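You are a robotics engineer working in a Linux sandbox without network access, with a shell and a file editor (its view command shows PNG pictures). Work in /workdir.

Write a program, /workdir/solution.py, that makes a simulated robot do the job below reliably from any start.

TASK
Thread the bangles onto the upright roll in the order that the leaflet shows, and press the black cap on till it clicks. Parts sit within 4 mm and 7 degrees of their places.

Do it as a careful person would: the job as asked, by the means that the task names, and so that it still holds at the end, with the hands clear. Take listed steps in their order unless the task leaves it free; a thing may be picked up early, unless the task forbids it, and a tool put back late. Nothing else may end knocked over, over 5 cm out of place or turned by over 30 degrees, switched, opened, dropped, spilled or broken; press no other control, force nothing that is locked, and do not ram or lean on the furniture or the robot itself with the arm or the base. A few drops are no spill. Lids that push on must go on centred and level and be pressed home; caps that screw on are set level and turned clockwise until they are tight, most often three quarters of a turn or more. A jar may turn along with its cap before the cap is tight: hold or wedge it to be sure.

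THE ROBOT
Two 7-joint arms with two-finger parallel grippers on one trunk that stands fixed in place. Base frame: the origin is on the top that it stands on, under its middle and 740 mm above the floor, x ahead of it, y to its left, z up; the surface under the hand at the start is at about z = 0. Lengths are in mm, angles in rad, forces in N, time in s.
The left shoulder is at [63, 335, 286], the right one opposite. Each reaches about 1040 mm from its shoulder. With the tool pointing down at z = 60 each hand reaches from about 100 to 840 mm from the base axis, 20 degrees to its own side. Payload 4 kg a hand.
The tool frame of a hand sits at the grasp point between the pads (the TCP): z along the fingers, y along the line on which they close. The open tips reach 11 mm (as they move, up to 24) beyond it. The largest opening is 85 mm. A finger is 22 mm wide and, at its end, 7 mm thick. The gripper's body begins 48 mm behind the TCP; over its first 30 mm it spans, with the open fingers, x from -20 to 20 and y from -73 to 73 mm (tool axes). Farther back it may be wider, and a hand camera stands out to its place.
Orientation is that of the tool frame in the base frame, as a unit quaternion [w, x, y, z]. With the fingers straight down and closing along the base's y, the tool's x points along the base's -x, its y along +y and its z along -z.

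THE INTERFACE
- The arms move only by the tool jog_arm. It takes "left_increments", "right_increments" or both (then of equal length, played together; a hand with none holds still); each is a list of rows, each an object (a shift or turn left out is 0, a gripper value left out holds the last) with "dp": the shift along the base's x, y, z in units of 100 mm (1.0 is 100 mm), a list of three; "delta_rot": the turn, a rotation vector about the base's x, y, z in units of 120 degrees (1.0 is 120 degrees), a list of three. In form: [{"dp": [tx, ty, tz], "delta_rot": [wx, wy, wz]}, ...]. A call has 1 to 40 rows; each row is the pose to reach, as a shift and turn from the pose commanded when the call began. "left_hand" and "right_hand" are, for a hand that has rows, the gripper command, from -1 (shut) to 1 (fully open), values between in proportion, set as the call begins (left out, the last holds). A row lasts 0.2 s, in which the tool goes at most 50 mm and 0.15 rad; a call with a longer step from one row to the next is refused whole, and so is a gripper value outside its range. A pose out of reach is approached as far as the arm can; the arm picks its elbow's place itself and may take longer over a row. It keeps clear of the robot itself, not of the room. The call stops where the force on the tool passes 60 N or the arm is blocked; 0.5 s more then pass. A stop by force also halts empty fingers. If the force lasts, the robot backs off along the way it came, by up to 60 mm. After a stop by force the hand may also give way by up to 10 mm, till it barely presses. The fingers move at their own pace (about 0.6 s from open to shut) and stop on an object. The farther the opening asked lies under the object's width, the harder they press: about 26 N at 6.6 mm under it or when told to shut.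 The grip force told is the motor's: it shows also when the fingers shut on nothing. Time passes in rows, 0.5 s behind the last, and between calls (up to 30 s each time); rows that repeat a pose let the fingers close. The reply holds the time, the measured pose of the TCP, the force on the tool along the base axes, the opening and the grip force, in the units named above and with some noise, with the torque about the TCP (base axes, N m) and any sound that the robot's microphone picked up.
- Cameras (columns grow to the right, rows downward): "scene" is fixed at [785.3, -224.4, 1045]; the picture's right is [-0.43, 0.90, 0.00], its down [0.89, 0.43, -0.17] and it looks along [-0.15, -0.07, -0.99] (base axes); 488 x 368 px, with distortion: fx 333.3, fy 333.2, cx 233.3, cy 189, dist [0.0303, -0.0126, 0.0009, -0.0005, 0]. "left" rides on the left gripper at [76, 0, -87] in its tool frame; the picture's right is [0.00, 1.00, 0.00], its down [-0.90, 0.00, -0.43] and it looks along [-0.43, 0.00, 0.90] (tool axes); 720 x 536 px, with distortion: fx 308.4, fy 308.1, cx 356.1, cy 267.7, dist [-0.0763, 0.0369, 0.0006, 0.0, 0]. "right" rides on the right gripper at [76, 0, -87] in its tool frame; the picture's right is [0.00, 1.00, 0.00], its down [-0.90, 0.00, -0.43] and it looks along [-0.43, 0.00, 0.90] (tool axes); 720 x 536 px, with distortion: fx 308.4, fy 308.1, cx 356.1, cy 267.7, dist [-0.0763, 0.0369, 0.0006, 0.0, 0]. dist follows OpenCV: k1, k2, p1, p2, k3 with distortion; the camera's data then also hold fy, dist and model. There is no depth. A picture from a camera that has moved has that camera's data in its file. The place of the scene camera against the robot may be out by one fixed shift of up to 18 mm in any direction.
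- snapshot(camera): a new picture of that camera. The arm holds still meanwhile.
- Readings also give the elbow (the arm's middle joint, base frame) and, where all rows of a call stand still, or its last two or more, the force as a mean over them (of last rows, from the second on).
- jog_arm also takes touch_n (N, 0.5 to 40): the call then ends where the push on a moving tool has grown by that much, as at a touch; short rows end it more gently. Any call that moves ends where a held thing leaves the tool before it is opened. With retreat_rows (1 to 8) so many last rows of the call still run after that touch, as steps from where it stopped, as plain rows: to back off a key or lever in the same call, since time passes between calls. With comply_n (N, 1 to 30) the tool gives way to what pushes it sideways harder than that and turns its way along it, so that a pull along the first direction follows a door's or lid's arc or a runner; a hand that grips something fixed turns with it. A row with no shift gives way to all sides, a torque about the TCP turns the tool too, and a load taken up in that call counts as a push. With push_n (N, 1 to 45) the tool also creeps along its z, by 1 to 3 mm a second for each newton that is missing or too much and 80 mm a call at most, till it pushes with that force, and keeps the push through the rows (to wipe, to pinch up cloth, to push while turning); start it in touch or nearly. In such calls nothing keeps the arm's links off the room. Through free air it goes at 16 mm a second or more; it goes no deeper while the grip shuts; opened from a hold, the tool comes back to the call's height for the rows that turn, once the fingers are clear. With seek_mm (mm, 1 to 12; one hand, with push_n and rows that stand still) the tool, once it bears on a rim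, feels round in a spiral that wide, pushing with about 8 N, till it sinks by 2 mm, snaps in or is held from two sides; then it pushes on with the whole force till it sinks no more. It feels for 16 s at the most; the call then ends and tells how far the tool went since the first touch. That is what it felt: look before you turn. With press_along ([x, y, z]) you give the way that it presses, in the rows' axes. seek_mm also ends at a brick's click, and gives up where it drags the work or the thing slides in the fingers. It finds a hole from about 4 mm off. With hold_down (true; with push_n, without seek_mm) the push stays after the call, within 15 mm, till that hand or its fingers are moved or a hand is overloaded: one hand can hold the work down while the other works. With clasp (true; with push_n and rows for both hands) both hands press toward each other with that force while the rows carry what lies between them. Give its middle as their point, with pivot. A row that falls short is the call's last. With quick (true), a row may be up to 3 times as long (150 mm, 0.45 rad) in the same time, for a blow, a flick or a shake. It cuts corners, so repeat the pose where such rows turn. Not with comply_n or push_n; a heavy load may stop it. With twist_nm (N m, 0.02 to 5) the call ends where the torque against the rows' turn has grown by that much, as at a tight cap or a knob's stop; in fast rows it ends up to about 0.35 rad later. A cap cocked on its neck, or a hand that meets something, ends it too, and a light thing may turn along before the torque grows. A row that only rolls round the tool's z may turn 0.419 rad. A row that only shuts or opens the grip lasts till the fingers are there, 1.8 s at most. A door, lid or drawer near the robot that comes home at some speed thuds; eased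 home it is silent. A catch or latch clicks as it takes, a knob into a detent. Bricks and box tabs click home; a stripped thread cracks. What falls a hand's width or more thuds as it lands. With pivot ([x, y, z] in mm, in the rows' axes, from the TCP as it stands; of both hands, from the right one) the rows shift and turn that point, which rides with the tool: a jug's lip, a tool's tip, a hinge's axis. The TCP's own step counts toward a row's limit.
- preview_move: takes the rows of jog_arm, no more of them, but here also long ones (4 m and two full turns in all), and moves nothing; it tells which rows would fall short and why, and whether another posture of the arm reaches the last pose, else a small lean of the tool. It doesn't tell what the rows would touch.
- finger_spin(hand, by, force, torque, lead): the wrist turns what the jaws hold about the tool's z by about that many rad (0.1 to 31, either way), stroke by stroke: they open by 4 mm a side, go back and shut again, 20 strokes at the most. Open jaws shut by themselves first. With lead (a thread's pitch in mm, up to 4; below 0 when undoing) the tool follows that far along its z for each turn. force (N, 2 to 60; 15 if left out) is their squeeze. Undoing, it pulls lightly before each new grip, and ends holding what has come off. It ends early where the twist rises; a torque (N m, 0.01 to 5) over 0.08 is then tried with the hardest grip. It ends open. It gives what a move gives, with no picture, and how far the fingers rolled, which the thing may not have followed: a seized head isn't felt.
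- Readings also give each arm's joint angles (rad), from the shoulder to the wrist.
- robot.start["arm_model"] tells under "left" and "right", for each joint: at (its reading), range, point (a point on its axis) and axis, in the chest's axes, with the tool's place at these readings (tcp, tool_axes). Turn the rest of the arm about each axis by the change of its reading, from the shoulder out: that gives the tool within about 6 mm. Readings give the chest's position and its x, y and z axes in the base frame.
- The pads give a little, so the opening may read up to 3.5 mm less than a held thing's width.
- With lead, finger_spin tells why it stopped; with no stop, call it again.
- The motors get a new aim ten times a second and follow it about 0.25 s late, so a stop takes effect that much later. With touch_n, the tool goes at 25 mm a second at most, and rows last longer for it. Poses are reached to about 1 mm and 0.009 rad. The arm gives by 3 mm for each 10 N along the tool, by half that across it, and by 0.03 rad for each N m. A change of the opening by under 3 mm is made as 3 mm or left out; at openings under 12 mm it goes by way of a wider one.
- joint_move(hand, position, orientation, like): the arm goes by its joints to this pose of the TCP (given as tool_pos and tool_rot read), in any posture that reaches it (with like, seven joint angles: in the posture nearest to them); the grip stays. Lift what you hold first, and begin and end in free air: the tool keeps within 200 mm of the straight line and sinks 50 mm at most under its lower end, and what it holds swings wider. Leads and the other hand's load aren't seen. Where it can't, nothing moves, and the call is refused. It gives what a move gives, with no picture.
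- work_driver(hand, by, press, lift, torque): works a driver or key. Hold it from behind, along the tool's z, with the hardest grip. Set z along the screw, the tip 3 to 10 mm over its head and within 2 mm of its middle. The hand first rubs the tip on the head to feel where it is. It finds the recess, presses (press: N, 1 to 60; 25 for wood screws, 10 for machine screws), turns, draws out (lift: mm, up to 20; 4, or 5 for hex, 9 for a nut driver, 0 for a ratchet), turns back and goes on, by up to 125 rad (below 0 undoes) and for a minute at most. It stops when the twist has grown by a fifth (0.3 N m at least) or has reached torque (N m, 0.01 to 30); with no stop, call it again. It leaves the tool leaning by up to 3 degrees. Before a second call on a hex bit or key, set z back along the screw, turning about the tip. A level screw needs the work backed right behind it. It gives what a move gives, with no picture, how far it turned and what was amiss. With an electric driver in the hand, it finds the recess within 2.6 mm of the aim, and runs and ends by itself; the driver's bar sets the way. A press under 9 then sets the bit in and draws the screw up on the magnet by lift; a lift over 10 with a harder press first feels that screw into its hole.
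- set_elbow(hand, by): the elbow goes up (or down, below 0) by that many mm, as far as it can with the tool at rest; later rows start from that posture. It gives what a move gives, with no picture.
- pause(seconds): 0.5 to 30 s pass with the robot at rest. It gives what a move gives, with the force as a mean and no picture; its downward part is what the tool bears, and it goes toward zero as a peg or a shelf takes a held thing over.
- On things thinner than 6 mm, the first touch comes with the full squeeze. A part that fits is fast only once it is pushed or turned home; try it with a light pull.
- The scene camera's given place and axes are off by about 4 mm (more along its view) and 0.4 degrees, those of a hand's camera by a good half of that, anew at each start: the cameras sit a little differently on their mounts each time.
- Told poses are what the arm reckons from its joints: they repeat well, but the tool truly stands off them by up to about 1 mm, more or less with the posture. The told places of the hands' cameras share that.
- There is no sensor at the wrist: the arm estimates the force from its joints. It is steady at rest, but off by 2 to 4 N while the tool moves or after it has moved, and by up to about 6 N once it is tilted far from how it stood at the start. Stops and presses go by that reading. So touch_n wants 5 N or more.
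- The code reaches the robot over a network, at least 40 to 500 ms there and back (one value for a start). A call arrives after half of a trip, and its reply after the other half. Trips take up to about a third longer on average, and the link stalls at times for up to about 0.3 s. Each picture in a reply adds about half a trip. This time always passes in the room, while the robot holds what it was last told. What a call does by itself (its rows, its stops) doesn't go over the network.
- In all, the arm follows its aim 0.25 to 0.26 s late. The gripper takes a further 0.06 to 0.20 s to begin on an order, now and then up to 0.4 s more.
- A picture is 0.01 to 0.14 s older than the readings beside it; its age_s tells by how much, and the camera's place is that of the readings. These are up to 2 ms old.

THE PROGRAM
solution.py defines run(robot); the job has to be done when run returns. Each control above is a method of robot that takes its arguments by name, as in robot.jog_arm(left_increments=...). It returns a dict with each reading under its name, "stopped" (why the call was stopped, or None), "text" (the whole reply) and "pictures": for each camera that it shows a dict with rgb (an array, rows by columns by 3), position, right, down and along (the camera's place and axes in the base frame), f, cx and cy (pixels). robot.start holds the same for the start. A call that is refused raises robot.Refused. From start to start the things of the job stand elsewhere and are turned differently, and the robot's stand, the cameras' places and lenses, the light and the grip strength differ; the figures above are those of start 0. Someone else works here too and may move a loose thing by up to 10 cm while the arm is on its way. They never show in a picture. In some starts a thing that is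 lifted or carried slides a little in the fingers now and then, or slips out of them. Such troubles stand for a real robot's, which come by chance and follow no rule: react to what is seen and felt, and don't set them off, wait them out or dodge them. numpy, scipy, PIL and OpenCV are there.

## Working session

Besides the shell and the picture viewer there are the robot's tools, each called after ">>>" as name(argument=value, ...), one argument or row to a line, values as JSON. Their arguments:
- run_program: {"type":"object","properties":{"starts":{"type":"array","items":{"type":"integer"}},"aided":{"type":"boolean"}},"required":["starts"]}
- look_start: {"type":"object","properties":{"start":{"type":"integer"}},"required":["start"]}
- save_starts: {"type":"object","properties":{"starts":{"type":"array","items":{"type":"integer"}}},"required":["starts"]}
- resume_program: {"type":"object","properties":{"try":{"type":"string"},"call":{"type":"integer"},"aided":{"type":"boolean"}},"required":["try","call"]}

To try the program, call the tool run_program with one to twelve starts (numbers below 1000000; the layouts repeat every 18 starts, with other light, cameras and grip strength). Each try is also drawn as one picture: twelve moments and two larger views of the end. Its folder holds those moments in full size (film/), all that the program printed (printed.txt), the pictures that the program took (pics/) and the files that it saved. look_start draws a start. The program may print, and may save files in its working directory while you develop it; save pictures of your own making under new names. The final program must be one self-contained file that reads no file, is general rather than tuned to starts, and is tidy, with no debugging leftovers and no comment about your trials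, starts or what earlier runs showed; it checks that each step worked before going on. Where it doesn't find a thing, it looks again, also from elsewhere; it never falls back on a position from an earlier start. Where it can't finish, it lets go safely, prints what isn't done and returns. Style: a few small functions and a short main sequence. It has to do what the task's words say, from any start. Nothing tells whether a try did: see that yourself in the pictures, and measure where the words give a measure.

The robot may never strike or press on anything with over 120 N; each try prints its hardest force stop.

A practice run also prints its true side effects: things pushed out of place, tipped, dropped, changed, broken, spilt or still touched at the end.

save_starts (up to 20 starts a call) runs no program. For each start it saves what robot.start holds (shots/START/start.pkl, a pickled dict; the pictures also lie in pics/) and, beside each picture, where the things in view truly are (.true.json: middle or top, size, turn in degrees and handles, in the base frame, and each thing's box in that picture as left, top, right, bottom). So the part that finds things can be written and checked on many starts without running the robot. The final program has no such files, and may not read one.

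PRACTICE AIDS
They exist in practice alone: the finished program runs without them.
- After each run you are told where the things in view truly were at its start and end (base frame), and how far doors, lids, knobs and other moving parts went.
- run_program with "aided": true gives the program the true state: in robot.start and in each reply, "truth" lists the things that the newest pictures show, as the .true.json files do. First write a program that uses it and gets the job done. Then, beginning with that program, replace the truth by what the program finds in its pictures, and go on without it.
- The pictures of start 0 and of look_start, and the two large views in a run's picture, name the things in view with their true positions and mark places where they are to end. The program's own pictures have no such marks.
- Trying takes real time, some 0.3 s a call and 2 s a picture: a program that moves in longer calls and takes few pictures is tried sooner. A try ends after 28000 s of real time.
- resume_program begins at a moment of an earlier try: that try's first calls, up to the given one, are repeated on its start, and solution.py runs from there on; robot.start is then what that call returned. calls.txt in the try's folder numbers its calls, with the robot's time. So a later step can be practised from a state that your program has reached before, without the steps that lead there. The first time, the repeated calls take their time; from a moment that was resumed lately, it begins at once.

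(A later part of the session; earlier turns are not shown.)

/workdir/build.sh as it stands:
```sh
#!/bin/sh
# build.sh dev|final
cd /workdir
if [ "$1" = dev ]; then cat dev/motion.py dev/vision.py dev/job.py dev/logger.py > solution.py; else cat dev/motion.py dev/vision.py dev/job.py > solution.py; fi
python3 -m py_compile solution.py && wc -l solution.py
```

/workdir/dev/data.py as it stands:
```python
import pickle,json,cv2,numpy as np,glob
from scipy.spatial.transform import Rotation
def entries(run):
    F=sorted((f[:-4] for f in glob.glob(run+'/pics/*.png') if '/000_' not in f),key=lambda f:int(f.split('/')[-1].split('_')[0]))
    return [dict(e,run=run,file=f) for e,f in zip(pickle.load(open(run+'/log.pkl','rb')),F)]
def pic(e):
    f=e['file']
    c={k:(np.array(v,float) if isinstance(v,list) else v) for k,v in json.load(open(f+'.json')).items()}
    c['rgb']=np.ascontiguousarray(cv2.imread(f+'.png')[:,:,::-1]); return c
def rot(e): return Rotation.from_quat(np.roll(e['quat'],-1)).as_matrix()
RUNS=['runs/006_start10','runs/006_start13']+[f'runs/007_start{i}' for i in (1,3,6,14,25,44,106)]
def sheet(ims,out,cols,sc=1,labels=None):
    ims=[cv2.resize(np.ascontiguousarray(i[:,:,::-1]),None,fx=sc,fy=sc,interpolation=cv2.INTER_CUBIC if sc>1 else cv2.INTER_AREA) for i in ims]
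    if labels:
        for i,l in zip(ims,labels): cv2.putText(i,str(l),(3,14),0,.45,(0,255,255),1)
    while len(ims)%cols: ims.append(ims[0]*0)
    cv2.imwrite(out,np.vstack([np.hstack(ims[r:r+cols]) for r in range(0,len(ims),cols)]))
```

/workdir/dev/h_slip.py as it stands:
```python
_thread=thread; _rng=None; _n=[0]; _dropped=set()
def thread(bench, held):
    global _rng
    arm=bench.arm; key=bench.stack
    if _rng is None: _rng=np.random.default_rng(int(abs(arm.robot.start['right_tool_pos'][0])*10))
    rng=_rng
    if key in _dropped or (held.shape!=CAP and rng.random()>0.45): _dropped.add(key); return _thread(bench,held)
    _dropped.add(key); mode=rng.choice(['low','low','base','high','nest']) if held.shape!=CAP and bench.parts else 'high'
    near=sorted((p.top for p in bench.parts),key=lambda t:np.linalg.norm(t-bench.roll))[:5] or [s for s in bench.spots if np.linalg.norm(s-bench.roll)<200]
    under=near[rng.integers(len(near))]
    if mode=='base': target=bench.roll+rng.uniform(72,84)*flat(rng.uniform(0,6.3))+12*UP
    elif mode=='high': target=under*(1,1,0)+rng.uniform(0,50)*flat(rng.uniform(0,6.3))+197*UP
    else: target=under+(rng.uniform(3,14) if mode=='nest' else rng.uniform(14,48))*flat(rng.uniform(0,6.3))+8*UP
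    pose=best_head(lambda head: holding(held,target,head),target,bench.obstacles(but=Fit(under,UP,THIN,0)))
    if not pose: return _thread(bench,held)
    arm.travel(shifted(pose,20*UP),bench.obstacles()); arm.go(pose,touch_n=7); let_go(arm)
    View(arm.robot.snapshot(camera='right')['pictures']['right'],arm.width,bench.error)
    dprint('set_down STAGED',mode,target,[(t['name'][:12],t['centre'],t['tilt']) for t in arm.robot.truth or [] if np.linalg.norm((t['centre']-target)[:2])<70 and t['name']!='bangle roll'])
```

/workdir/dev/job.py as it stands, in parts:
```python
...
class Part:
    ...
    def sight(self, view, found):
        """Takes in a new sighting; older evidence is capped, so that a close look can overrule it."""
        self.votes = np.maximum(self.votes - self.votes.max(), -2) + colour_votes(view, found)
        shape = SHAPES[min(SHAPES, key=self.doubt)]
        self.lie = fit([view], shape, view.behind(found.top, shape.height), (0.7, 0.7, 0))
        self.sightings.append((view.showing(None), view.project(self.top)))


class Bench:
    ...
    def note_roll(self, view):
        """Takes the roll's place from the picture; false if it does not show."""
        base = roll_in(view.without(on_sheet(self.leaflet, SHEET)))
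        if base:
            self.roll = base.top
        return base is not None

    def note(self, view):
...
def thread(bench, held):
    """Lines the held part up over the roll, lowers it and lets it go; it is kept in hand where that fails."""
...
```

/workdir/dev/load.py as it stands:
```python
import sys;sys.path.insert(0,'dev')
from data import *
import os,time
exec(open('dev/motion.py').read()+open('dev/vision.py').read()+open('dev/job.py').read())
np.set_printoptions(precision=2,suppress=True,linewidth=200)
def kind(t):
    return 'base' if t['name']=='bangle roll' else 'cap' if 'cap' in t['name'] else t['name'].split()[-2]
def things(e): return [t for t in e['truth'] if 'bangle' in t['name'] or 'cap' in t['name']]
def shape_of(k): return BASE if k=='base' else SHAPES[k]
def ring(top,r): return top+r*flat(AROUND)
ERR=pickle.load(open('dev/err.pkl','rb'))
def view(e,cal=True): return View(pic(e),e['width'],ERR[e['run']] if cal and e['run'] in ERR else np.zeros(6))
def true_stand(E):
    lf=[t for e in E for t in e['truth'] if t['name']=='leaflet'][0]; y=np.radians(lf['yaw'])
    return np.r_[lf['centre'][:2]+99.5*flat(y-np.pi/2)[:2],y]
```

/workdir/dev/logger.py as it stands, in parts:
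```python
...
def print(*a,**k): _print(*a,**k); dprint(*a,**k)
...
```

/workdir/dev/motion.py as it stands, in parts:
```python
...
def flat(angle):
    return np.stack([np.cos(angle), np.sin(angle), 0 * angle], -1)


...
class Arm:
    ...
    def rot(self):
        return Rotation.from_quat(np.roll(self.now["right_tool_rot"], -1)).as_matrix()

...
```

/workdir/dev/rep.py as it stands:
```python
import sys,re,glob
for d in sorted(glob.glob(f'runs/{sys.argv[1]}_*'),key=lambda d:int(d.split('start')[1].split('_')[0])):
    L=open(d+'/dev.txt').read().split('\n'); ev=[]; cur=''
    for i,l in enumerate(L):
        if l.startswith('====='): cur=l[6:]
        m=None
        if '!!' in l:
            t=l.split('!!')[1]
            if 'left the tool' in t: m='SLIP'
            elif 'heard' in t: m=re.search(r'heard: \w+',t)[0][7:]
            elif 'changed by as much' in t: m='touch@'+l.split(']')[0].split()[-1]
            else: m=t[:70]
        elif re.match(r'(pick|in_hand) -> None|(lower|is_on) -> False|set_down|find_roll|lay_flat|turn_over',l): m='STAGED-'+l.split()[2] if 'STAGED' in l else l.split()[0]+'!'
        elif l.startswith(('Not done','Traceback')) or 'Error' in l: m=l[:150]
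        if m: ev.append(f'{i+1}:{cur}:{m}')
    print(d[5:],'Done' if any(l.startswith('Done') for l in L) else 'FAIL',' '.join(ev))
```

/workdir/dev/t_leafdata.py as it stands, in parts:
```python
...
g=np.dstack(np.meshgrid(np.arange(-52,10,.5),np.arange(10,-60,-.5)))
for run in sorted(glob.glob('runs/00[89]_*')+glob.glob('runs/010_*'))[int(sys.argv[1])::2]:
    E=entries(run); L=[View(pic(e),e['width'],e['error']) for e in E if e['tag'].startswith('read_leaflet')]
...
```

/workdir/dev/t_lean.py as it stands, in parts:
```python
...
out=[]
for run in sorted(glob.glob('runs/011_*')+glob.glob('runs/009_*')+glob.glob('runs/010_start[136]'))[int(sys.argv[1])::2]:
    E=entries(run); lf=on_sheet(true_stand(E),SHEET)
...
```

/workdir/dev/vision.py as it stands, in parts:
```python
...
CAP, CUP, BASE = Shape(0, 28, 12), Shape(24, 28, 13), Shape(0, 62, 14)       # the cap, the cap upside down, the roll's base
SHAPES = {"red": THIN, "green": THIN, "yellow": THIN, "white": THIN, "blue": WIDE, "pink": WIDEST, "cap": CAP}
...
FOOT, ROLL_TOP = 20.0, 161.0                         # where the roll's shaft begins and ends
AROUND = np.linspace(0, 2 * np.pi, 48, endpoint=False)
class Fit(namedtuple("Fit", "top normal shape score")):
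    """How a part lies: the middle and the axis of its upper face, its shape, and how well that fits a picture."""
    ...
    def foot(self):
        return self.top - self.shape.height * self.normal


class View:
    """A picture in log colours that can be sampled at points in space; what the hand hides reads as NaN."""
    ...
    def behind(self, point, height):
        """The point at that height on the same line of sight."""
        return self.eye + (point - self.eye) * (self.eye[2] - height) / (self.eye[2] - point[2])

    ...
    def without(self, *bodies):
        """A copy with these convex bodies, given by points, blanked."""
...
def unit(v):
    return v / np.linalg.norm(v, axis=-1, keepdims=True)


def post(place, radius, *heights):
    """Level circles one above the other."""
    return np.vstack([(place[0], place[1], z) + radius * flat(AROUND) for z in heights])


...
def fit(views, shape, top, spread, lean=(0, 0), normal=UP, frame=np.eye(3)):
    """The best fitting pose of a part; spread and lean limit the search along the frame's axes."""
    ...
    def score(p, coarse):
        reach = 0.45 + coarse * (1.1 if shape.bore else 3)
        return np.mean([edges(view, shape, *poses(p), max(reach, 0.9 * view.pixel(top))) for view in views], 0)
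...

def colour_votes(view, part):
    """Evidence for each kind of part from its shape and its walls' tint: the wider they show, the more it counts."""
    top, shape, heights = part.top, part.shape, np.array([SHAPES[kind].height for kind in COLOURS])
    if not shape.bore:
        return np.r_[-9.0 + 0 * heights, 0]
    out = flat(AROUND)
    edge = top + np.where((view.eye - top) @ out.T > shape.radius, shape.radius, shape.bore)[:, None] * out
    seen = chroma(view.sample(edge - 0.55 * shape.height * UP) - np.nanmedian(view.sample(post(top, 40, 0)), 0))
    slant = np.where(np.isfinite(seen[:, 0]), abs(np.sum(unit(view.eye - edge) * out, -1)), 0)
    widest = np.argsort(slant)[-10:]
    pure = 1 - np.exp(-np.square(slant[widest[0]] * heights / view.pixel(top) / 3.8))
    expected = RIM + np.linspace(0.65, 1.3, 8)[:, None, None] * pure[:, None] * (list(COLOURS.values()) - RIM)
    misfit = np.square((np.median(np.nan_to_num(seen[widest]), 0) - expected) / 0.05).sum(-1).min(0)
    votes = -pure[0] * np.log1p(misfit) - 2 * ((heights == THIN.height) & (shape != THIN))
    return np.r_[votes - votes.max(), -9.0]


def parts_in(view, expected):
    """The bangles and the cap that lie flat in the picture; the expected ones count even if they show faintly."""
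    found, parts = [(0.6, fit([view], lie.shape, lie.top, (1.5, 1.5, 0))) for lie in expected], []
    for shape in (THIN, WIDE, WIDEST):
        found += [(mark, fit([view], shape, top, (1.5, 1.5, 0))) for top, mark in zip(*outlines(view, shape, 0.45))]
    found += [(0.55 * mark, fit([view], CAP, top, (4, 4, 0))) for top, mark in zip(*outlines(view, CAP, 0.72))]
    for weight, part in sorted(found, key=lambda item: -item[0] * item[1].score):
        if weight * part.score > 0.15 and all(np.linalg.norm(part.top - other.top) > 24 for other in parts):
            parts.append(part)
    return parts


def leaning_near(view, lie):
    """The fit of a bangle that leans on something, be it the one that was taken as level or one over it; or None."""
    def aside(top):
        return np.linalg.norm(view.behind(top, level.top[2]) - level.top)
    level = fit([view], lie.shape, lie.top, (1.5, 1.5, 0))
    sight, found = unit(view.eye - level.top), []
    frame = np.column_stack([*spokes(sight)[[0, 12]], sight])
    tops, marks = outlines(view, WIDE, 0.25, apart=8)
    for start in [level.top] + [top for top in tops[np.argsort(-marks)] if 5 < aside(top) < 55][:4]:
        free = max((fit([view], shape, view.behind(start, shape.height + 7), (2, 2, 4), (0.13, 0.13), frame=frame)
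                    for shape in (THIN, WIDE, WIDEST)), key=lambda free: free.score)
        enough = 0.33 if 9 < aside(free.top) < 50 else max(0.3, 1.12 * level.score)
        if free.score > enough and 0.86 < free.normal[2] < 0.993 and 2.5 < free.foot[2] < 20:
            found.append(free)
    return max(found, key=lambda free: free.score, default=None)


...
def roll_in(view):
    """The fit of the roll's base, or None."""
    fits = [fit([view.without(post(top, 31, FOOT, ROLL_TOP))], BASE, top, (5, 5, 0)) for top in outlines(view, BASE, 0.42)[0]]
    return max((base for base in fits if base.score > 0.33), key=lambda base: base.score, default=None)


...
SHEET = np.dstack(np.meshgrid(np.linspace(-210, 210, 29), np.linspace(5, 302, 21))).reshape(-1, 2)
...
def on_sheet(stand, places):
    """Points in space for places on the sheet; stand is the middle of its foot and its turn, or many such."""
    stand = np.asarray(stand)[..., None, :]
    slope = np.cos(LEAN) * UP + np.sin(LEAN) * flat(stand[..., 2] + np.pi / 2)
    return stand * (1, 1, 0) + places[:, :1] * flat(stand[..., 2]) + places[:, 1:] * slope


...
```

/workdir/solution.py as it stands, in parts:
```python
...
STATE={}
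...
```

```bash
cd /workdir && python3 - <<'E'
def sub(s,a,b):
    assert s.count(a)==1,(s.count(a),a)
    return s.replace(a,b)
s=open('dev/vision.py').read()
s=sub(s,"0.45 + coarse * (1.1 if shape.bore else 3)","0.45 + 1.1 * coarse if shape.bore else 1 + 2.5 * coarse")
s=sub(s,'''        if free.score > enough and 0.86 < free.normal[2] < 0.993 and 2.5 < free.foot[2] < 20:
''','''        raised = 2.5 if free.normal[2] < 0.993 else 6
        if free.score > enough and free.normal[2] > 0.86 and raised < free.foot[2] < 20:
''')
s=sub(s,'"""The fit of a bangle that leans on something, be it','"""The fit of a bangle that rests on something, be it')
open('dev/vision.py','w').write(s)
s=open('dev/job.py').read()
s=sub(s,'''        """Takes the roll's place from the picture; false if it does not show."""
        base = roll_in(view.without(on_sheet(self.leaflet, SHEET)))
        if base:
            self.roll = base.top
        return base is not None
''','''        """Takes the roll's place from the picture; false if it does not show. At a new place it must show well."""
        base = roll_in(view.without(on_sheet(self.leaflet, SHEET)))
        if base and (base.score > 0.45 or self.roll is not None and np.linalg.norm(base.top - self.roll) < 120):
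            self.roll = base.top
            return True
        return False
''')
s=sub(s,'''        self.lie = fit([view], shape, view.behind(found.top, shape.height), (0.7, 0.7, 0))
''','''        self.lie = found if found.shape == shape else fit([view], shape, view.behind(found.top, shape.height), (1, 1, 0))
''')
open('dev/job.py','w').write(s)
E
cat > /tmp/l5.py <<'E'
exec(open('dev/load.py').read())
import glob
for run in sorted(glob.glob('runs/015_*'))[int(sys.argv[1])::2]:
    E=entries(run); lf=on_sheet(true_stand([e for e in E if e['truth']]),SHEET); nflat=0; fa=[]; res=[]
    for e in E:
        if not e['truth'] or not(e['tag'].startswith('hover') and e['pos'][2]<120): continue
        T=things(e); v=View(pic(e),e['width'],e['error']).without(lf,*[post(t['centre'],31,20,170) for t in T if kind(t)=='base'])
        P=[f for f in parts_in(v,[]) if np.linalg.norm((f.top-e['pos'])[:2])<40 and f.shape.bore]
        up=[t for t in T if kind(t) not in('base','cap') and t['centre'][2]>SHAPES[kind(t)].height/2+2.5 and np.linalg.norm((np.array(t['centre'])-e['pos'])[:2])<45]
        if not P:
            if up: res.append((e['n'],'nolevel'))
            continue
        f=min(P,key=lambda f:np.linalg.norm((f.top-e['pos'])[:2])); l=leaning_near(v,f)
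        if up: res.append((e['n'],[(kind(t),t['tilt'],t['centre'][2],round(float(np.linalg.norm((t['centre']-f.top)[:2])))) for t in up],l and round(float(min(np.linalg.norm((l.top+l.foot)/2-t['centre']) for t in up)),1)))
        else:
            nflat+=1
            if l: fa.append((e['n'],l.foot.round(),l.normal.round(2),round(l.score,2),round(f.score,2)))
    print(run,'flat',nflat,'false',fa,res,flush=True)
E
export OMP_NUM_THREADS=1; (timeout 560 python3 -W ignore /tmp/l5.py 0 > /tmp/r0.txt 2>&1 & timeout 560 python3 -W ignore /tmp/l5.py 1 > /tmp/r1.txt 2>&1; wait); cat /tmp/r0.txt /tmp/r1.txt
```

```text
runs/015_start17 flat 23 false [] [(303, [('white', 15, 11.0, 17)], 0.9), (334, [('white', 11, 9.0, 1)], 1.3), (384, [('yellow', 11, 10.0, 2)], 2.4)]
runs/015_start41 flat 21 false [(24, array([ 936., -457.,    7.]), array([0.04, 0.  , 1.  ]), np.float64(0.47), np.float64(0.42)), (310, array([ 728., -324.,   11.]), array([-0.19,  0.37,  0.91]), np.float64(0.42), np.float64(0.37))] [(229, [('red', 19, 13.0, 6), ('yellow', 24, 15.0, 33)], 0.8), (245, [('red', 16, 11.0, 0)], 1.3), (343, [('blue', 12, 13.0, 26)], 4.6), (391, [('red', 22, 14.0, 4)], 1.8), (439, [('blue', 0, 21.0, 4)], 3.1), (455, [('blue', 0, 21.0, 4)], 1.2)]
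runs/015_start21 flat 15 false [] [(209, [('green', 10, 9.0, 44), ('white', 17, 15.0, 33)], 1.9), (225, [('green', 9, 9.0, 45)], 3.5), (268, [('green', 9, 9.0, 46), ('yellow', 20, 14.0, 45)], None), (275, [('green', 9, 9.0, 46), ('yellow', 20, 14.0, 45)], None), (288, [('green', 9, 9.0, 29), ('yellow', 20, 14.0, 0)], 2.6), (321, [('green', 9, 9.0, 2)], 2.6), (378, [('green', 0, 12.0, 9)], 2.6), (393, [('green', 0, 12.0, 9)], 2.7), (412, [('green', 0, 12.0, 3)], 3.0), (427, [('green', 0, 12.0, 9)], 2.3)]
runs/015_start49 flat 19 false [] [(199, [('red', 35, 19.0, 23)], 13.1), (233, [('green', 10, 9.0, 3)], 0.8)]
```

```bash
cd /workdir && python3 - <<'E'
s=open('dev/h_slip.py').read()
s=s.replace("near=sorted((p.top for p in bench.parts),","near=sorted((p.top for p in bench.parts if p.lie.shape!=CAP and np.linalg.norm(p.top-bench.roll)<330),")
s=s.replace("rng.random()>0.45","rng.random()>(0.8 if key==FOOT else 0.25)").replace("['low','low','base','high','nest']","['low','high','base','high','nest']")
s=s.replace("if np.linalg.norm(s-bench.roll)<200]","if np.linalg.norm(s-bench.roll)<200]\n    if len(near)==0: return _thread(bench,held)")
s=s.replace("<70 and t['name']!='bangle roll'","<(70 if mode!='high' else 300) and t['name']!='bangle roll' and (mode!='high' or STATE['kind'] in t['name'])")
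open('dev/h_slip.py','w').write(s)
E
./build.sh dev; cat dev/motion.py dev/vision.py dev/job.py > dev/solution_good2.py; cat dev/h_slip.py >> solution.py
```

```text
948 solution.py
```

>>> run_program(
  starts=[23,28,49,56,69,72],
  aided=true,
)

```text
start 23: the program ran to its end; ended at 767 s after 336 calls; force stops 0; side effects: none; picture: runs/016_start23/film.png
truly, at the start (base frame, mm): bangle roll middle [602.0, -418.0, 81.0], turned 133.0 degrees; wide blue bangle middle [494.0, -215.0, 7.0], turned -155.0 degrees; red bangle middle [806.0, -455.0, 4.0], turned -76.0 degrees; green bangle middle [741.0, -361.0, 4.0], turned 94.0 degrees; yellow bangle middle [399.0, -436.0, 4.0], turned -44.0 degrees; white bangle middle [382.0, -349.0, 4.0], turned 139.0 degrees; red bangle middle [629.0, -643.0, 4.0], turned -58.0 degrees; wide pink bangle middle [577.0, -156.0, 10.0], turned 166.0 degrees; red bangle middle [553.0, -539.0, 4.0], turned -28.0 degrees; white bangle middle [310.0, -222.0, 4.0], turned 119.0 degrees; yellow bangle middle [854.0, -571.0, 4.0], turned -99.0 degrees; green bangle middle [457.0, -112.0, 4.0], turned 57.0 degrees; red bangle middle [512.0, -326.0, 4.0], turned 41.0 degrees; wide blue bangle middle [936.0, -458.0, 7.0], turned -100.0 degrees; black roll cap middle [731.0, -535.0, 7.0], turned -126.0 degrees; leaflet middle [350.0, -646.0, 133.0], turned 131.0 degrees
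truly, at the end (base frame, mm): bangle roll middle [602.0, -418.0, 81.0], turned 133.0 degrees; wide blue bangle middle [602.0, -418.0, 27.0], turned -174.0 degrees; red bangle middle [602.0, -417.0, 97.0], turned -75.0 degrees; green bangle middle [557.0, -539.0, 12.0], turned 134.0 degrees; yellow bangle middle [602.0, -417.0, 54.0], turned -40.0 degrees; white bangle middle [602.0, -417.0, 105.0], turned 134.0 degrees; red bangle middle [603.0, -417.0, 69.0], turned -41.0 degrees; wide pink bangle middle [601.0, -419.0, 83.0], turned 141.0 degrees; red bangle middle [553.0, -539.0, 4.0], turned -28.0 degrees; yellow bangle middle [601.0, -418.0, 113.0], turned -90.0 degrees; green bangle middle [601.0, -418.0, 46.0], turned 20.0 degrees; red bangle middle [602.0, -418.0, 38.0], turned 28.0 degrees; wide blue bangle middle [574.0, -329.0, 7.0], turned 160.0 degrees; black roll cap middle [731.0, -535.0, 7.0], turned -126.0 degrees; leaflet middle [350.0, -646.0, 133.0], turned 131.0 degrees
truly, parts that move: air knob turns from 0 (shut) to 90 (open) degrees: 0 at the start, 0 to 0 on the way, 0 at the end
Not done: no green part within reach was found. Still to go on: green, red, blue, cap.

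start 28: the program ran to its end; ended at 1633 s after 785 calls; force stops 0; side effects: none; picture: runs/016_start28/film.png
truly, at the start (base frame, mm): bangle roll middle [597.0, -421.0, 81.0], turned 135.0 degrees; wide blue bangle middle [433.0, -244.0, 7.0], turned -175.0 degrees; red bangle middle [740.0, -501.0, 4.0], turned -43.0 degrees; green bangle middle [955.0, -512.0, 4.0], turned -145.0 degrees; yellow bangle middle [648.0, -273.0, 4.0], turned 128.0 degrees; white bangle middle [421.0, -414.0, 4.0], turned -121.0 degrees; red bangle middle [759.0, -382.0, 4.0], turned 135.0 degrees; wide pink bangle middle [527.0, -202.0, 10.0], turned 52.0 degrees; red bangle middle [534.0, -537.0, 4.0], turned -104.0 degrees; white bangle middle [345.0, -294.0, 4.0], turned -73.0 degrees; yellow bangle middle [751.0, -632.0, 4.0], turned -22.0 degrees; green bangle middle [443.0, -118.0, 4.0], turned -131.0 degrees; red bangle middle [518.0, -325.0, 4.0], turned -124.0 degrees; wide blue bangle middle [841.0, -446.0, 7.0], turned 122.0 degrees; black roll cap middle [637.0, -599.0, 7.0], turned -38.0 degrees; leaflet middle [344.0, -575.0, 133.0], turned 134.0 degrees
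truly, at the end (base frame, mm): bangle roll middle [597.0, -421.0, 81.0], turned 135.0 degrees; wide blue bangle middle [598.0, -421.0, 140.0], turned 160.0 degrees; red bangle middle [598.0, -422.0, 97.0], turned -9.0 degrees; green bangle middle [598.0, -421.0, 46.0], turned 159.0 degrees; yellow bangle middle [598.0, -420.0, 54.0], turned 112.0 degrees; white bangle middle [597.0, -422.0, 105.0], turned -59.0 degrees; red bangle middle [598.0, -420.0, 38.0], turned 132.0 degrees; wide pink bangle middle [597.0, -421.0, 83.0], turned 24.0 degrees; red bangle middle [598.0, -421.0, 69.0], turned -87.0 degrees; white bangle middle [597.0, -422.0, 62.0], turned -85.0 degrees; yellow bangle middle [598.0, -421.0, 113.0], turned 77.0 degrees; green bangle middle [597.0, -421.0, 121.0], turned -8.0 degrees; red bangle middle [598.0, -421.0, 129.0], turned 173.0 degrees; wide blue bangle middle [598.0, -421.0, 27.0], turned 114.0 degrees; black roll cap middle [597.0, -421.0, 158.0], turned -35.0 degrees; leaflet middle [344.0, -575.0, 133.0], turned 134.0 degrees
truly, parts that move: air knob turns from 0 (shut) to 90 (open) degrees: 0 at the start, 0 to 0 on the way, 0 at the end
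Done: the bangles are on in the leaflet's order, and the cap has clicked.

start 49: the program ran to its end; ended at 1019 s after 501 calls; force stops 0; side effects: none; picture: runs/016_start49/film.png
truly, at the start (base frame, mm): bangle roll middle [569.0, -391.0, 81.0], turned 142.0 degrees; wide blue bangle middle [464.0, -288.0, 7.0], turned -154.0 degrees; red bangle middle [744.0, -446.0, 4.0], turned -133.0 degrees; green bangle middle [849.0, -526.0, 4.0], turned 14.0 degrees; yellow bangle middle [637.0, -189.0, 4.0], turned -12.0 degrees; white bangle middle [344.0, -342.0, 4.0], turned -157.0 degrees; red bangle middle [620.0, -612.0, 4.0], turned 95.0 degrees; wide pink bangle middle [699.0, -334.0, 10.0], turned -21.0 degrees; red bangle middle [702.0, -686.0, 4.0], turned -133.0 degrees; white bangle middle [526.0, -540.0, 4.0], turned 4.0 degrees; yellow bangle middle [748.0, -614.0, 4.0], turned 125.0 degrees; green bangle middle [417.0, -415.0, 4.0], turned -138.0 degrees; red bangle middle [478.0, -87.0, 4.0], turned -128.0 degrees; wide blue bangle middle [617.0, -770.0, 7.0], turned 49.0 degrees; black roll cap middle [694.0, -544.0, 7.0], turned -17.0 degrees; yellow hose plug middle [413.0, 14.0, 7.0], turned -135.0 degrees
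truly, at the end (base frame, mm): bangle roll middle [569.0, -391.0, 81.0], turned 142.0 degrees; wide blue bangle middle [570.0, -390.0, 27.0], turned -168.0 degrees; red bangle middle [569.0, -392.0, 103.0], turned -129.0 degrees; green bangle middle [570.0, -391.0, 46.0], turned 28.0 degrees; yellow bangle middle [569.0, -390.0, 111.0], turned -83.0 degrees; white bangle middle [345.0, -342.0, 4.0], turned -157.0 degrees; red bangle middle [570.0, -390.0, 127.0], turned 73.0 degrees; wide pink bangle middle [570.0, -392.0, 89.0], turned -26.0 degrees; red bangle middle [569.0, -390.0, 75.0], turned -101.0 degrees; white bangle middle [527.0, -542.0, 4.0], turned 10.0 degrees; yellow bangle middle [570.0, -391.0, 54.0], turned 141.0 degrees; green bangle middle [570.0, -391.0, 119.0], turned -93.0 degrees; red bangle middle [570.0, -391.0, 38.0], turned -165.0 degrees; wide blue bangle middle [569.0, -392.0, 65.0], turned 155.0 degrees; black roll cap middle [694.0, -544.0, 7.0], turned -17.0 degrees; leaflet middle [358.0, -610.0, 133.0], turned 138.0 degrees
truly, parts that move: air knob turns from 0 (shut) to 90 (open) degrees: 0 at the start, 0 to 0 on the way, 0 at the end
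Not done: no blue part within reach was found. Still to go on: blue, cap.

start 56: the program ran to its end; ended at 690 s after 327 calls; force stops 0; side effects: none; picture: runs/016_start56/film.png
truly, at the start (base frame, mm): bangle roll middle [612.0, -418.0, 81.0], turned 140.0 degrees; wide blue bangle middle [751.0, -333.0, 7.0], turned 8.0 degrees; red bangle middle [719.0, -244.0, 4.0], turned 52.0 degrees; green bangle middle [857.0, -398.0, 4.0], turned 66.0 degrees; yellow bangle middle [634.0, -172.0, 4.0], turned 95.0 degrees; white bangle middle [580.0, -276.0, 4.0], turned 40.0 degrees; red bangle middle [836.0, -590.0, 4.0], turned 147.0 degrees; wide pink bangle middle [498.0, -312.0, 10.0], turned -166.0 degrees; red bangle middle [629.0, -589.0, 4.0], turned 131.0 degrees; white bangle middle [453.0, -461.0, 4.0], turned 139.0 degrees; yellow bangle middle [526.0, -510.0, 4.0], turned 116.0 degrees; green bangle middle [440.0, -187.0, 4.0], turned -91.0 degrees; red bangle middle [369.0, -344.0, 4.0], turned -13.0 degrees; wide blue bangle middle [699.0, -635.0, 7.0], turned -153.0 degrees; black roll cap middle [745.0, -513.0, 7.0], turned -84.0 degrees; leaflet middle [338.0, -605.0, 133.0], turned 130.0 degrees
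truly, at the end (base frame, mm): bangle roll middle [612.0, -418.0, 81.0], turned 140.0 degrees; wide blue bangle middle [612.0, -418.0, 140.0], turned -37.0 degrees; red bangle middle [612.0, -418.0, 97.0], turned 36.0 degrees; green bangle middle [612.0, -419.0, 46.0], turned 70.0 degrees; yellow bangle middle [612.0, -418.0, 113.0], turned 70.0 degrees; white bangle middle [612.0, -418.0, 105.0], turned 124.0 degrees; red bangle middle [611.0, -419.0, 38.0], turned 158.0 degrees; wide pink bangle middle [613.0, -419.0, 83.0], turned -114.0 degrees; red bangle middle [613.0, -418.0, 129.0], turned 147.0 degrees; white bangle middle [613.0, -418.0, 62.0], turned 164.0 degrees; yellow bangle middle [612.0, -418.0, 54.0], turned 127.0 degrees; green bangle middle [612.0, -418.0, 121.0], turned -90.0 degrees; red bangle middle [613.0, -419.0, 69.0], turned -19.0 degrees; wide blue bangle middle [611.0, -419.0, 27.0], turned -135.0 degrees; black roll cap middle [612.0, -418.0, 158.0], turned -78.0 degrees; leaflet middle [338.0, -605.0, 133.0], turned 130.0 degrees
truly, parts that move: air knob turns from 0 (shut) to 90 (open) degrees: 0 at the start, 0 to 0 on the way, 0 at the end
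Done: the bangles are on in the leaflet's order, and the cap has clicked.

start 69: the program ran to its end; ended at 945 s after 428 calls; force stops 0; side effects: none; picture: runs/016_start69/film.png
truly, at the start (base frame, mm): bangle roll middle [597.0, -421.0, 81.0], turned 135.0 degrees; wide blue bangle middle [399.0, -234.0, 7.0], turned -14.0 degrees; red bangle middle [733.0, -452.0, 4.0], turned -113.0 degrees; green bangle middle [788.0, -367.0, 4.0], turned -7.0 degrees; yellow bangle middle [649.0, -237.0, 4.0], turned -139.0 degrees; white bangle middle [531.0, -124.0, 4.0], turned 75.0 degrees; red bangle middle [687.0, -325.0, 4.0], turned -105.0 degrees; wide pink bangle middle [440.0, -321.0, 10.0], turned 133.0 degrees; red bangle middle [669.0, -592.0, 4.0], turned 173.0 degrees; white bangle middle [336.0, -303.0, 4.0], turned -101.0 degrees; yellow bangle middle [851.0, -464.0, 4.0], turned 2.0 degrees; green bangle middle [470.0, -503.0, 4.0], turned 42.0 degrees; red bangle middle [558.0, -304.0, 4.0], turned 34.0 degrees; wide blue bangle middle [545.0, -552.0, 7.0], turned -142.0 degrees; black roll cap middle [793.0, -557.0, 7.0], turned -65.0 degrees; leaflet middle [317.0, -594.0, 133.0], turned 133.0 degrees
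truly, at the end (base frame, mm): bangle roll middle [597.0, -421.0, 81.0], turned 135.0 degrees; wide blue bangle middle [598.0, -421.0, 140.0], turned -101.0 degrees; red bangle middle [598.0, -421.0, 129.0], turned -83.0 degrees; green bangle middle [597.0, -421.0, 46.0], turned -17.0 degrees; yellow bangle middle [598.0, -421.0, 54.0], turned -154.0 degrees; white bangle middle [597.0, -421.0, 105.0], turned 43.0 degrees; red bangle middle [598.0, -421.0, 38.0], turned -112.0 degrees; wide pink bangle middle [598.0, -421.0, 83.0], turned 152.0 degrees; red bangle middle [598.0, -422.0, 97.0], turned -174.0 degrees; white bangle middle [598.0, -421.0, 62.0], turned -112.0 degrees; yellow bangle middle [598.0, -421.0, 113.0], turned -130.0 degrees; green bangle middle [598.0, -421.0, 121.0], turned 69.0 degrees; red bangle middle [597.0, -420.0, 69.0], turned 21.0 degrees; wide blue bangle middle [598.0, -421.0, 27.0], turned -131.0 degrees; black roll cap middle [597.0, -421.0, 158.0], turned -65.0 degrees; leaflet middle [317.0, -594.0, 133.0], turned 133.0 degrees
truly, parts that move: air knob turns from 0 (shut) to 90 (open) degrees: 0 at the start, 0 to 0 on the way, 0 at the end
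Done: the bangles are on in the leaflet's order, and the cap has clicked.

start 72: the program ran to its end; ended at 688 s after 320 calls; force stops 0; side effects: none; picture: runs/016_start72/film.png
truly, at the start (base frame, mm): bangle roll middle [580.0, -407.0, 81.0], turned 135.0 degrees; wide blue bangle middle [505.0, -180.0, 7.0], turned -62.0 degrees; red bangle middle [684.0, -543.0, 4.0], turned 17.0 degrees; green bangle middle [860.0, -442.0, 4.0], turned -58.0 degrees; yellow bangle middle [427.0, -467.0, 4.0], turned 18.0 degrees; white bangle middle [771.0, -373.0, 4.0], turned 26.0 degrees; red bangle middle [732.0, -468.0, 4.0], turned -35.0 degrees; wide pink bangle middle [436.0, -285.0, 10.0], turned -55.0 degrees; red bangle middle [675.0, -719.0, 4.0], turned 5.0 degrees; white bangle middle [363.0, -376.0, 4.0], turned 173.0 degrees; yellow bangle middle [751.0, -634.0, 4.0], turned -157.0 degrees; green bangle middle [666.0, -319.0, 4.0], turned 141.0 degrees; red bangle middle [557.0, -104.0, 4.0], turned -177.0 degrees; wide blue bangle middle [631.0, -613.0, 7.0], turned -42.0 degrees; black roll cap middle [539.0, -563.0, 7.0], turned -155.0 degrees; leaflet middle [372.0, -642.0, 133.0], turned 134.0 degrees
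truly, at the end (base frame, mm): bangle roll middle [580.0, -407.0, 81.0], turned 135.0 degrees; wide blue bangle middle [581.0, -407.0, 27.0], turned -84.0 degrees; red bangle middle [581.0, -407.0, 69.0], turned 25.0 degrees; green bangle middle [580.0, -408.0, 121.0], turned -59.0 degrees; yellow bangle middle [581.0, -407.0, 54.0], turned 26.0 degrees; white bangle middle [580.0, -408.0, 105.0], turned 22.0 degrees; red bangle middle [580.0, -407.0, 129.0], turned -32.0 degrees; wide pink bangle middle [581.0, -408.0, 83.0], turned -68.0 degrees; red bangle middle [580.0, -408.0, 97.0], turned 28.0 degrees; white bangle middle [580.0, -407.0, 62.0], turned 174.0 degrees; yellow bangle middle [580.0, -408.0, 113.0], turned -141.0 degrees; green bangle middle [579.0, -407.0, 46.0], turned 134.0 degrees; red bangle middle [579.0, -407.0, 38.0], turned 152.0 degrees; wide blue bangle middle [581.0, -408.0, 140.0], turned -23.0 degrees; black roll cap middle [580.0, -407.0, 158.0], turned 143.0 degrees; leaflet middle [372.0, -642.0, 133.0], turned 134.0 degrees
truly, parts that move: air knob turns from 0 (shut) to 90 (open) degrees: 0 at the start, 0 to 0 on the way, 0 at the end
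Done: the bangles are on in the leaflet's order, and the cap has clicked.
```

```bash
cd /workdir && python3 dev/rep.py 016 | sed 's/:is_on!//g' | cut -c1-900
```

```text
016_start23 FAIL 56:blue:STAGED-base 63:blue 434:green:STAGED-nest 441:green 458:green:touch@28.9 464:green:set_down! 465:green:lay_flat! 468:green:pick! 485:green:touch@28. 491:green:set_down! 492:green:lay_flat! 495:green:pick! 516:green:touch@28.2 522:green:set_down! 523:green:lay_flat! 526:green:pick! 540:green:pick! 606:green:pick! 659:green:Not done: no green part within reach was found. Still to go on: green, red, blue, cap.
016_start28 Done 128:green:find_roll! 166:yellow:thud 169:yellow:STAGED-high 176:yellow 232:white:STAGED-low 239:white 361:red:touch@28.6 367:red:set_down! 368:red:lay_flat! 371:red:pick! 394:red:set_down! 395:red:lay_flat! 398:red:pick! 419:red:STAGED-low 426:red 501:red:set_down! 502:red:lay_flat! 505:red:pick! 519:red:pick! 536:red:touch@29.1 542:red:set_down! 543:red:lay_flat! 546:red:pick! 602:white:STAGED-nest 609:white 617:white:pick! 640:white:set_down! 641:white:lay_flat! 644:white:pick! 740:yellow:touch@28.8 746:yellow:set_down! 747:yellow:lay_flat! 750:yellow:pick! 766:yellow:lay_flat! 769:yellow:pick! 790:yellow:touch@174. 792:yellow:lower! 798:yellow:touch@174.1 800:yellow:lower! 806:yellow:touch@173.2 808:yellow:lower! 822:yellow:touch@171.2 824:yellow:lower! 830:yellow:touch@167.7 832:yellow:lower! 838:yellow:touch@167. 840:yellow:lower! 842:yellow:touch@34.9 848:yellow:se
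016_start49 FAIL 56:blue:STAGED-nest 63:blue 119:red:STAGED-low 126:red 182:green:STAGED-low 189:green 242:yellow:thud 245:yellow:STAGED-high 252:yellow 347:red:touch@143. 382:pink:touch@135.7 417:red:touch@137.8 447:white:SLIP 479:yellow:set_down! 480:yellow:lay_flat! 483:yellow:pick! 497:yellow:pick! 533:yellow:pick! 569:yellow:pick! 585:yellow:pick! 608:yellow:set_down! 609:yellow:lay_flat! 612:yellow:pick! 633:yellow:STAGED-nest 640:yellow 663:yellow:set_down! 664:yellow:lay_flat! 667:yellow:pick! 723:green:STAGED-base 730:green 866:blue:pick! 932:blue:pick! 985:blue:Not done: no blue part within reach was found. Still to go on: blue, cap.
016_start56 Done 53:blue:thud 56:blue:STAGED-high 63:blue 361:white:thud 364:white:STAGED-high 371:white 418:white:set_down! 419:white:lay_flat! 422:white:pick! 634:cap:touch@190.2 638:cap:snap
016_start69 Done 17::note_roll -> False TypeError("unsupported operand type(s) for -: 'float' and 'NoneType'") 93:blue:STAGED-nest 100:blue 191:green:STAGED-base 198:green 254:yellow:STAGED-nest 261:yellow 389:pink:set_down! 390:pink:lay_flat! 393:pink:pick! 643:red:set_down! 644:red:lay_flat! 647:red:pick! 661:red:pick! 749:cap:thud 752:cap:STAGED-high 758:cap 799:cap:touch@175. 815:cap:touch@190.7 821:cap:snap
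016_start72 Done 508:cap:thud 511:cap:STAGED-high 517:cap 555:cap:turn_over! 558:cap:pick! 599:cap:touch@190.8 604:cap:snap
```

```bash
cd /workdir
f=runs/016_start49/dev.txt; grep -n "STAGED" $f | head -4 | cut -c1-250; awk 'NR>=283 && NR<=325' $f | grep -v "note_roll\|jog_a" | cut -c1-260; sed -n '440,456p' $f | grep -v "note_roll"| cut -c1-200
```

```text
56:set_down STAGED nest [ 532.1 -531.5   16. ] [('white bangle', [526.0, -540.0, 4.0], 0), ('wide blue ba', [534.0, -526.0, 14.0], 15)]
119:set_down STAGED low [ 515.  -537.4   22. ] [('red bangle', [508.0, -538.0, 19.0], 35), ('white bangle', [526.0, -540.0, 4.0], 0), ('wide blue ba', [535.0, -523.0, 14.0], 14)]
182:set_down STAGED low [ 544.7 -504.1   16. ] [('red bangle', [503.0, -536.0, 22.0], 41), ('white bangle', [523.0, -541.0, 4.0], 0), ('green bangle', [538.0, -496.0, 15.0], 24), ('wide blue ba', [521.0, -528.0, 15.0], 16)]
245:set_down STAGED high [ 332.6 -334.9  197. ] [('yellow bangl', [331.0, -334.0, 11.0], 15)]
stack_top -> 58.0 
is_on -> True 
put_on -> None 
===== white
find -> white[ 523. -542.]m4.5 
  #149 PIC 45 hover pick put_on
note -> [red[ 746. -446.]m4.0 white[ 523. -541.]m2.6 red[ 703. -687.]m4.7 cap[ 695. -544.]m11.0 white[ 537. -496.]m0.8] 
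  #152 PIC 46 hover pick put_on
note -> [white[ 523. -542.]m2.4 green[ 539. -496.]m1.9] 
leaning_near -> None err [-0.3 -0.5  0. ] tilt 0
pick -> Fit([ 0.1  3.1 18.6] n[   0.2   -1.4 -100. ] s0.35) 
  #157 PIC 47 thread thread put_on
in_hand -> Fit([-16.6   0.3   6.1] n[-25.8   0.7 -96.6] s0.38) true mid [-26.5 159.  209.6] tilt 0 err [  11.  -158.6 -199.7]
  #159 PIC 48 thread thread put_on
in_hand -> Fit([-15.1  -0.    6.3] n[-21.2  -0.6 -97.7] s0.36) true mid [  3.7 155.7 202.4] tilt 0 err [ -18.  -155.7 -192.2]
  #162 PIC 49 lower thread thread
lower -> True 
  #166 PIC 50 slanting_look is_on put_on
note -> [pink[ 701. -334.]m5.7 green[ 541. -485.]m4.7 white[ 525. -543.]m2.6] 
stack_top -> 71.5 
is_on -> True 
put_on -> None 
note -> [green[ 540. -485.]m5.3 white[ 524. -543.]m5.2] 
leaning_near -> None err [0.4 0.2 0. ] tilt 0
  #223 jog_a t465.0 [ 524.9 -542.6   61.8] F [ 0.3 -1.5  2.1] w 68.8
  #224 jog_a t467.4 [ 524.1 -543.    22.4] F [0.  0.4 3.8] w 69.1
  #225 jog_a t468.6 [ 524.7 -544.    24.5] F [-0.9 -0.3  7.3] w 55.0
pick -> Fit([-1.1  0.1 16.5] n[  -0.5   -0.4 -100. ] s0.36) 
  #226 jog_a t470.2 [ 524.2 -543.6  164.5] F [-1.7 -0.1  1. ] w 46.4 !! stopped in row 5 (right hand): the held thing left the tool; the commanded pose is now the measured one
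  #227 jog_a t473.5 [ 640.6 -417.8  214.5] F [ 0.1 -2.3  1.5] w 46.4
  #228 PIC 68 slanting_look is_on put_on
note -> [green[ 541. -485.]m5.0 white[ 529. -542.]m2.2 white[ 508. -568.]m0.7] 
stack_top -> 107.0 
is_on -> True 
put_on -> None 
===== yellow
```

```bash
cd /workdir && grep -h "^leaning_near -> Fit" runs/015_*/dev.txt runs/016_*/dev.txt | sed 's/.*\] n\[\(.*\)\] \(s0...\)) err \[\(.*\)\] tilt/\2 \3 t/' | awk '{printf "%s dz%s %s%s | ",$1,$4,$5,$6}'; echo; sed -n '755,792p;838,843p' runs/016_start28/dev.txt | grep -v "note_roll\|PIC" | cut -c1-170
cat > /tmp/h1.py <<'E'
exec(open('dev/load.py').read())
import glob,re
src=open('dev/vision.py').read()
exec(src[src.index('def colour_votes('):src.index('def parts_in')].replace('post(top, 40, 0)','post(top, RAD, 0)'))
out=[]
for run in sorted(glob.glob('runs/009_*')+glob.glob('runs/010_*')+glob.glob('runs/016_*'))[int(sys.argv[1])::2]:
    if not os.path.exists(run+'/dev.txt'): continue
    txt=open(run+'/dev.txt').read(); F={int(m[1]):(np.fromstring(m[2],sep=' '),np.fromstring(m[3],sep=' ')/100,float(m[4])) for m in re.finditer(r'#(\d+) PIC \d+ thread.*\nin_hand -> Fit\(\[(.*?)\] n\[(.*?)\] s(.*?)\)',txt)}
    for e in entries(run):
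        if e['n'] in F and e['kind']!='cap':
            top,n,s=F[e['n']]; R=rot(e); top=e['pos']+R@top; n=unit(R@n); v=View(pic(e),e['width'],e['error']); bare=View(pic(e),np.inf,e['error'])
            T=[t for t in things(e) if np.linalg.norm(t['centre']-top)<30] if e['truth'] else []
            RAD=90; vo=colour_votes(v,Fit(top,n,SHAPES[e['kind']],s))
            o=flat(AROUND); edge = top + np.where((v.eye - top) @ o.T > 28, 28, 25)[:, None] * o
            out.append(dict(run=run,n=e['n'],kind=e['kind'],true=[kind(t) for t in T],votes=vo,s=s,top=F[e['n']][0],nn=F[e['n']][1],tilt=np.degrees(np.arctan2(R[2,0],-R[2,2]))))
pickle.dump(out,open(f'/tmp/hand{sys.argv[1]}.pkl','wb'))
E
export OMP_NUM_THREADS=1; (python3 -W ignore /tmp/h1.py 0 & python3 -W ignore /tmp/h1.py 1; wait); cat > /tmp/h2.py <<'E'
exec(open('dev/load.py').read())
O=pickle.load(open('/tmp/hand0.pkl','rb'))+pickle.load(open('/tmp/hand1.pkl','rb')); K=list(SHAPES)
good=[o for o in O if o['true']==[o['kind']]]
print(len(O),len(good),'score',np.percentile([o['s'] for o in good],[0,1,5,50]))
for k in K[:-1]:
    V=np.array([o['votes'] for o in good if o['kind']==k]); i=K.index(k); print(k,len(V),'own',np.sort(V[:,i])[:4],'margin',np.sort(V[:,i]-np.delete(V,i,1).max(1))[[0,1,2,3,len(V)//2]])
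for o in O:
    if o not in [] and o['true']!=[o['kind']] and o['true']: print(o['run'],o['n'],o['kind'],o['true'],o['votes'],o['s'])
E
python3 /tmp/h2.py
```

```text
s0.39 dz0.2 t15 | s0.36 dz0.8 t11 | s0.45 dz-2.1 t11 | s0.39 dz-0.3 t17 | s0.46 dz-1.3 t20 | s0.40 dz-1.9 t9 | s0.42 dz-0.6 t24 | s0.41 dz-1. t16 | s0.42 dz-3.4 t30 | s0.43 dz4.4 t12 | s0.42 dz-1.4 t22 | s0.44 dz-11.3 t0 | s0.34 dz-1.3 t35 | s0.41 dz-0.7 t10 | s0.41 dz-0.3 t0 | s0.41 dz-1.1 t0 | s0.42 dz-1.3 t0 | s0.44 dz-0.8 t14 | s0.45 dz-0.2 t15 | s0.48 dz-0.5 t19 | s0.44 dz-0.3 t0 | s0.48 dz-0.6 t26 | s0.47 dz-0.9 t0 | s0.43 dz5.2 t0 | s0.45 dz-0.5 t14 | s0.47 dz-0.2 t15 | s0.44 dz-1.1 t12 | s0.49 dz-0.3 t24 | s0.45 dz-0.9 t12 | s0.42 dz-0.6 t15 | s0.43 dz0.1 t0 | s0.43 dz0.9 t16 | s0.41 dz-2.8 t7 | s0.41 dz-0.5 t0 | 
note -> [green[ 442. -118.]m5.8 blue[ 432. -243.]m4.9 pink[ 517. -323.]m0.3] 
  #394 jog_a t847.9 [ 517.7 -322.2  214.7] F [ 0.7  1.3 -0.6] w 69.7
  #395 jog_a t854.8 [ 516.7 -323.1   61.3] F [ 0.6  0.6 -0.7] w 69.7
note -> [yellow[ 513. -322.]m0.4] 
leaning_near -> Fit([ 519.9 -320.3   21.2] n[  7.5 -11.9  99. ] s0.43) err [3.6 1.2 5.2] tilt 0
  #397 jog_a t864.7 [ 521.  -321.5   76.9] F [ 0.1  0.4 -1. ] w 69.7
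  #398 jog_a t865.5 [ 520.8 -321.6   76.7] F [ 0.   0.3 -0.9] w 69.7
  #399 jog_a t867.9 [ 519.9 -321.2   37.2] F [-0.3  0.9 -0.8] w 69.7
  #400 jog_a t869.1 [ 520.4 -320.9   38.6] F [0.1 0.  0.8] w 45.9
lay_flat -> None 
  #401 jog_a t870.2 [ 520.1 -321.    37.3] F [ 0.4  1.3 -0.7] w 68.9
  #402 jog_a t872.2 [ 520.1 -320.5  215.5] F [ 1.1  2.1 -1.2] w 68.9
pick -> None 
find -> yellow[ 513. -322.]m0.4 
  #403 jog_a t877.3 [ 513.5 -322.7  214.4] F [-0.5  0.5 -0.8] w 68.9
note -> [green[ 442. -118.]m5.4 blue[ 432. -243.]m4.4 yellow[ 519. -322.]m1.9] 
  #405 jog_a t878.9 [ 518.5 -321.6  215.1] F [ 0.1  0.3 -0.8] w 68.9
  #406 jog_a t885.9 [ 518.4 -322.    61.5] F [ 1.2 -0.2  0.1] w 68.9
note -> [blue[ 432. -244.]m7.4 yellow[ 518. -325.]m7.6] 
leaning_near -> None err [-0.5  0.   0. ] tilt 0
  #408 jog_a t888.5 [ 517.5 -325.5   61.1] F [1.  1.5 0.2] w 68.9
  #409 jog_a t890.9 [ 517.6 -324.8   21.6] F [ 0.5 -0.2  0.1] w 68.9
  #410 jog_a t892.0 [ 517.7 -324.8   21.8] F [ 0.6 -0.3  0.3] w 55.6
pick -> Fit([-0.3 -0.2 13.8] n[   0.6    0.6 -100. ] s0.39) 
  #411 jog_a t896.2 [ 596.5 -420.7  212.8] F [ 0.4  1.4 -1.1] w 55.6
in_hand -> Fit([ 4.3 -0.7  5.3] n[  -2.4    0.9 -100. ] s0.47) true mid [ 4.5 -0.3  9.8] tilt 1 err [-0.1 -0.4 -0.5]
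  #413 jog_a t897.6 [ 591.9 -420.7  182.7] F [0.4 0.8 0.2] w 55.6
  #414 jog_a t899.0 [ 593.6 -420.7  174. ] F [ 2.9  1.1 -1.3] w 55.6 !! stopped in row 1 (right hand): the force on the tool changed by as much as was asked; the commande
  #415 jog_a t899.9 [ 592.1 -420.7  192.8] F [ 0.5  2.  -2.9] w 55.6
lower -> False 
  #443 jog_a t931.6 [ 596.8 -421.8  167. ] F [0.2 4.2 0.5] w 55.6 !! stopped in row 2 (right hand): the force on the tool changed by as much as was asked; the commanded p
  #444 jog_a t932.5 [ 596.4 -423.7  187.6] F [ 0.7  0.3 -2.9] w 55.6
lower -> False 
  #445 jog_a t937.5 [ 515.5 -321.4   52. ] F [-0.2  0.3 -0.4] w 55.6
  #446 jog_a t939.3 [ 516.5 -321.2   34.9] F [ 0.1  1.  -2.1] w 55.6 !! stopped in row 1 (right hand): the force on the tool changed by as much as was asked; the commande
  #447 jog_a t940.5 [ 516.2 -321.2   35.8] F [ 1.2  1.1 -2.1] w 69.7
282 268 score [0.36 0.39 0.41 0.48]
red 82 own [-1.71 -1.09  0.    0.  ] margin [-1.71 -1.09  0.43  1.95  3.93]
green 44 own [-4.92 -0.87 -0.29 -0.1 ] margin [-4.92 -0.87 -0.29 -0.1   4.09]
yellow 42 own [0. 0. 0. 0.] margin [0.39 0.45 2.28 3.8  4.47]
white 39 own [0. 0. 0. 0.] margin [3.   3.02 3.19 3.23 3.45]
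blue 41 own [0. 0. 0. 0.] margin [2.2  2.37 3.93 4.32 4.98]
pink 20 own [0. 0. 0. 0.] margin [4.26 4.33 4.37 4.39 4.59]
runs/016_start49 157 white ['blue'] [-4.57 -4.42 -5.05  0.   -3.75 -3.67 -9.  ] 0.38
runs/016_start49 159 white ['blue'] [-5.62 -5.74 -6.22 -3.83  0.   -4.77 -9.  ] 0.36
runs/016_start28 412 yellow ['yellow', 'red'] [-4.88 -4.1   0.   -4.87 -5.6  -5.21 -9.  ] 0.47
runs/016_start28 417 yellow ['yellow', 'red'] [-3.82 -3.06  0.   -3.77 -4.57 -4.15 -9.  ] 0.46
runs/016_start28 422 yellow ['yellow', 'red'] [-1.2  -0.9  -1.16  0.   -1.59 -1.02 -9.  ] 0.44
runs/016_start28 427 yellow ['yellow', 'red'] [-0.83 -0.09  0.   -0.14 -1.37 -0.89 -9.  ] 0.35
runs/016_start28 429 yellow ['yellow', 'red'] [-3.15 -2.58  0.   -3.23 -3.6  -3.4  -9.  ] 0.39
runs/016_start28 431 yellow ['yellow', 'red'] [-3.93 -3.4   0.   -4.02 -4.43 -4.2  -9.  ] 0.38
runs/016_start28 436 yellow ['yellow', 'red'] [-5.73 -4.97  0.   -5.76 -6.36 -6.05 -9.  ] 0.33
runs/016_start28 441 yellow ['yellow', 'red'] [-5.82 -5.07  0.   -5.85 -6.45 -6.13 -9.  ] 0.33
```

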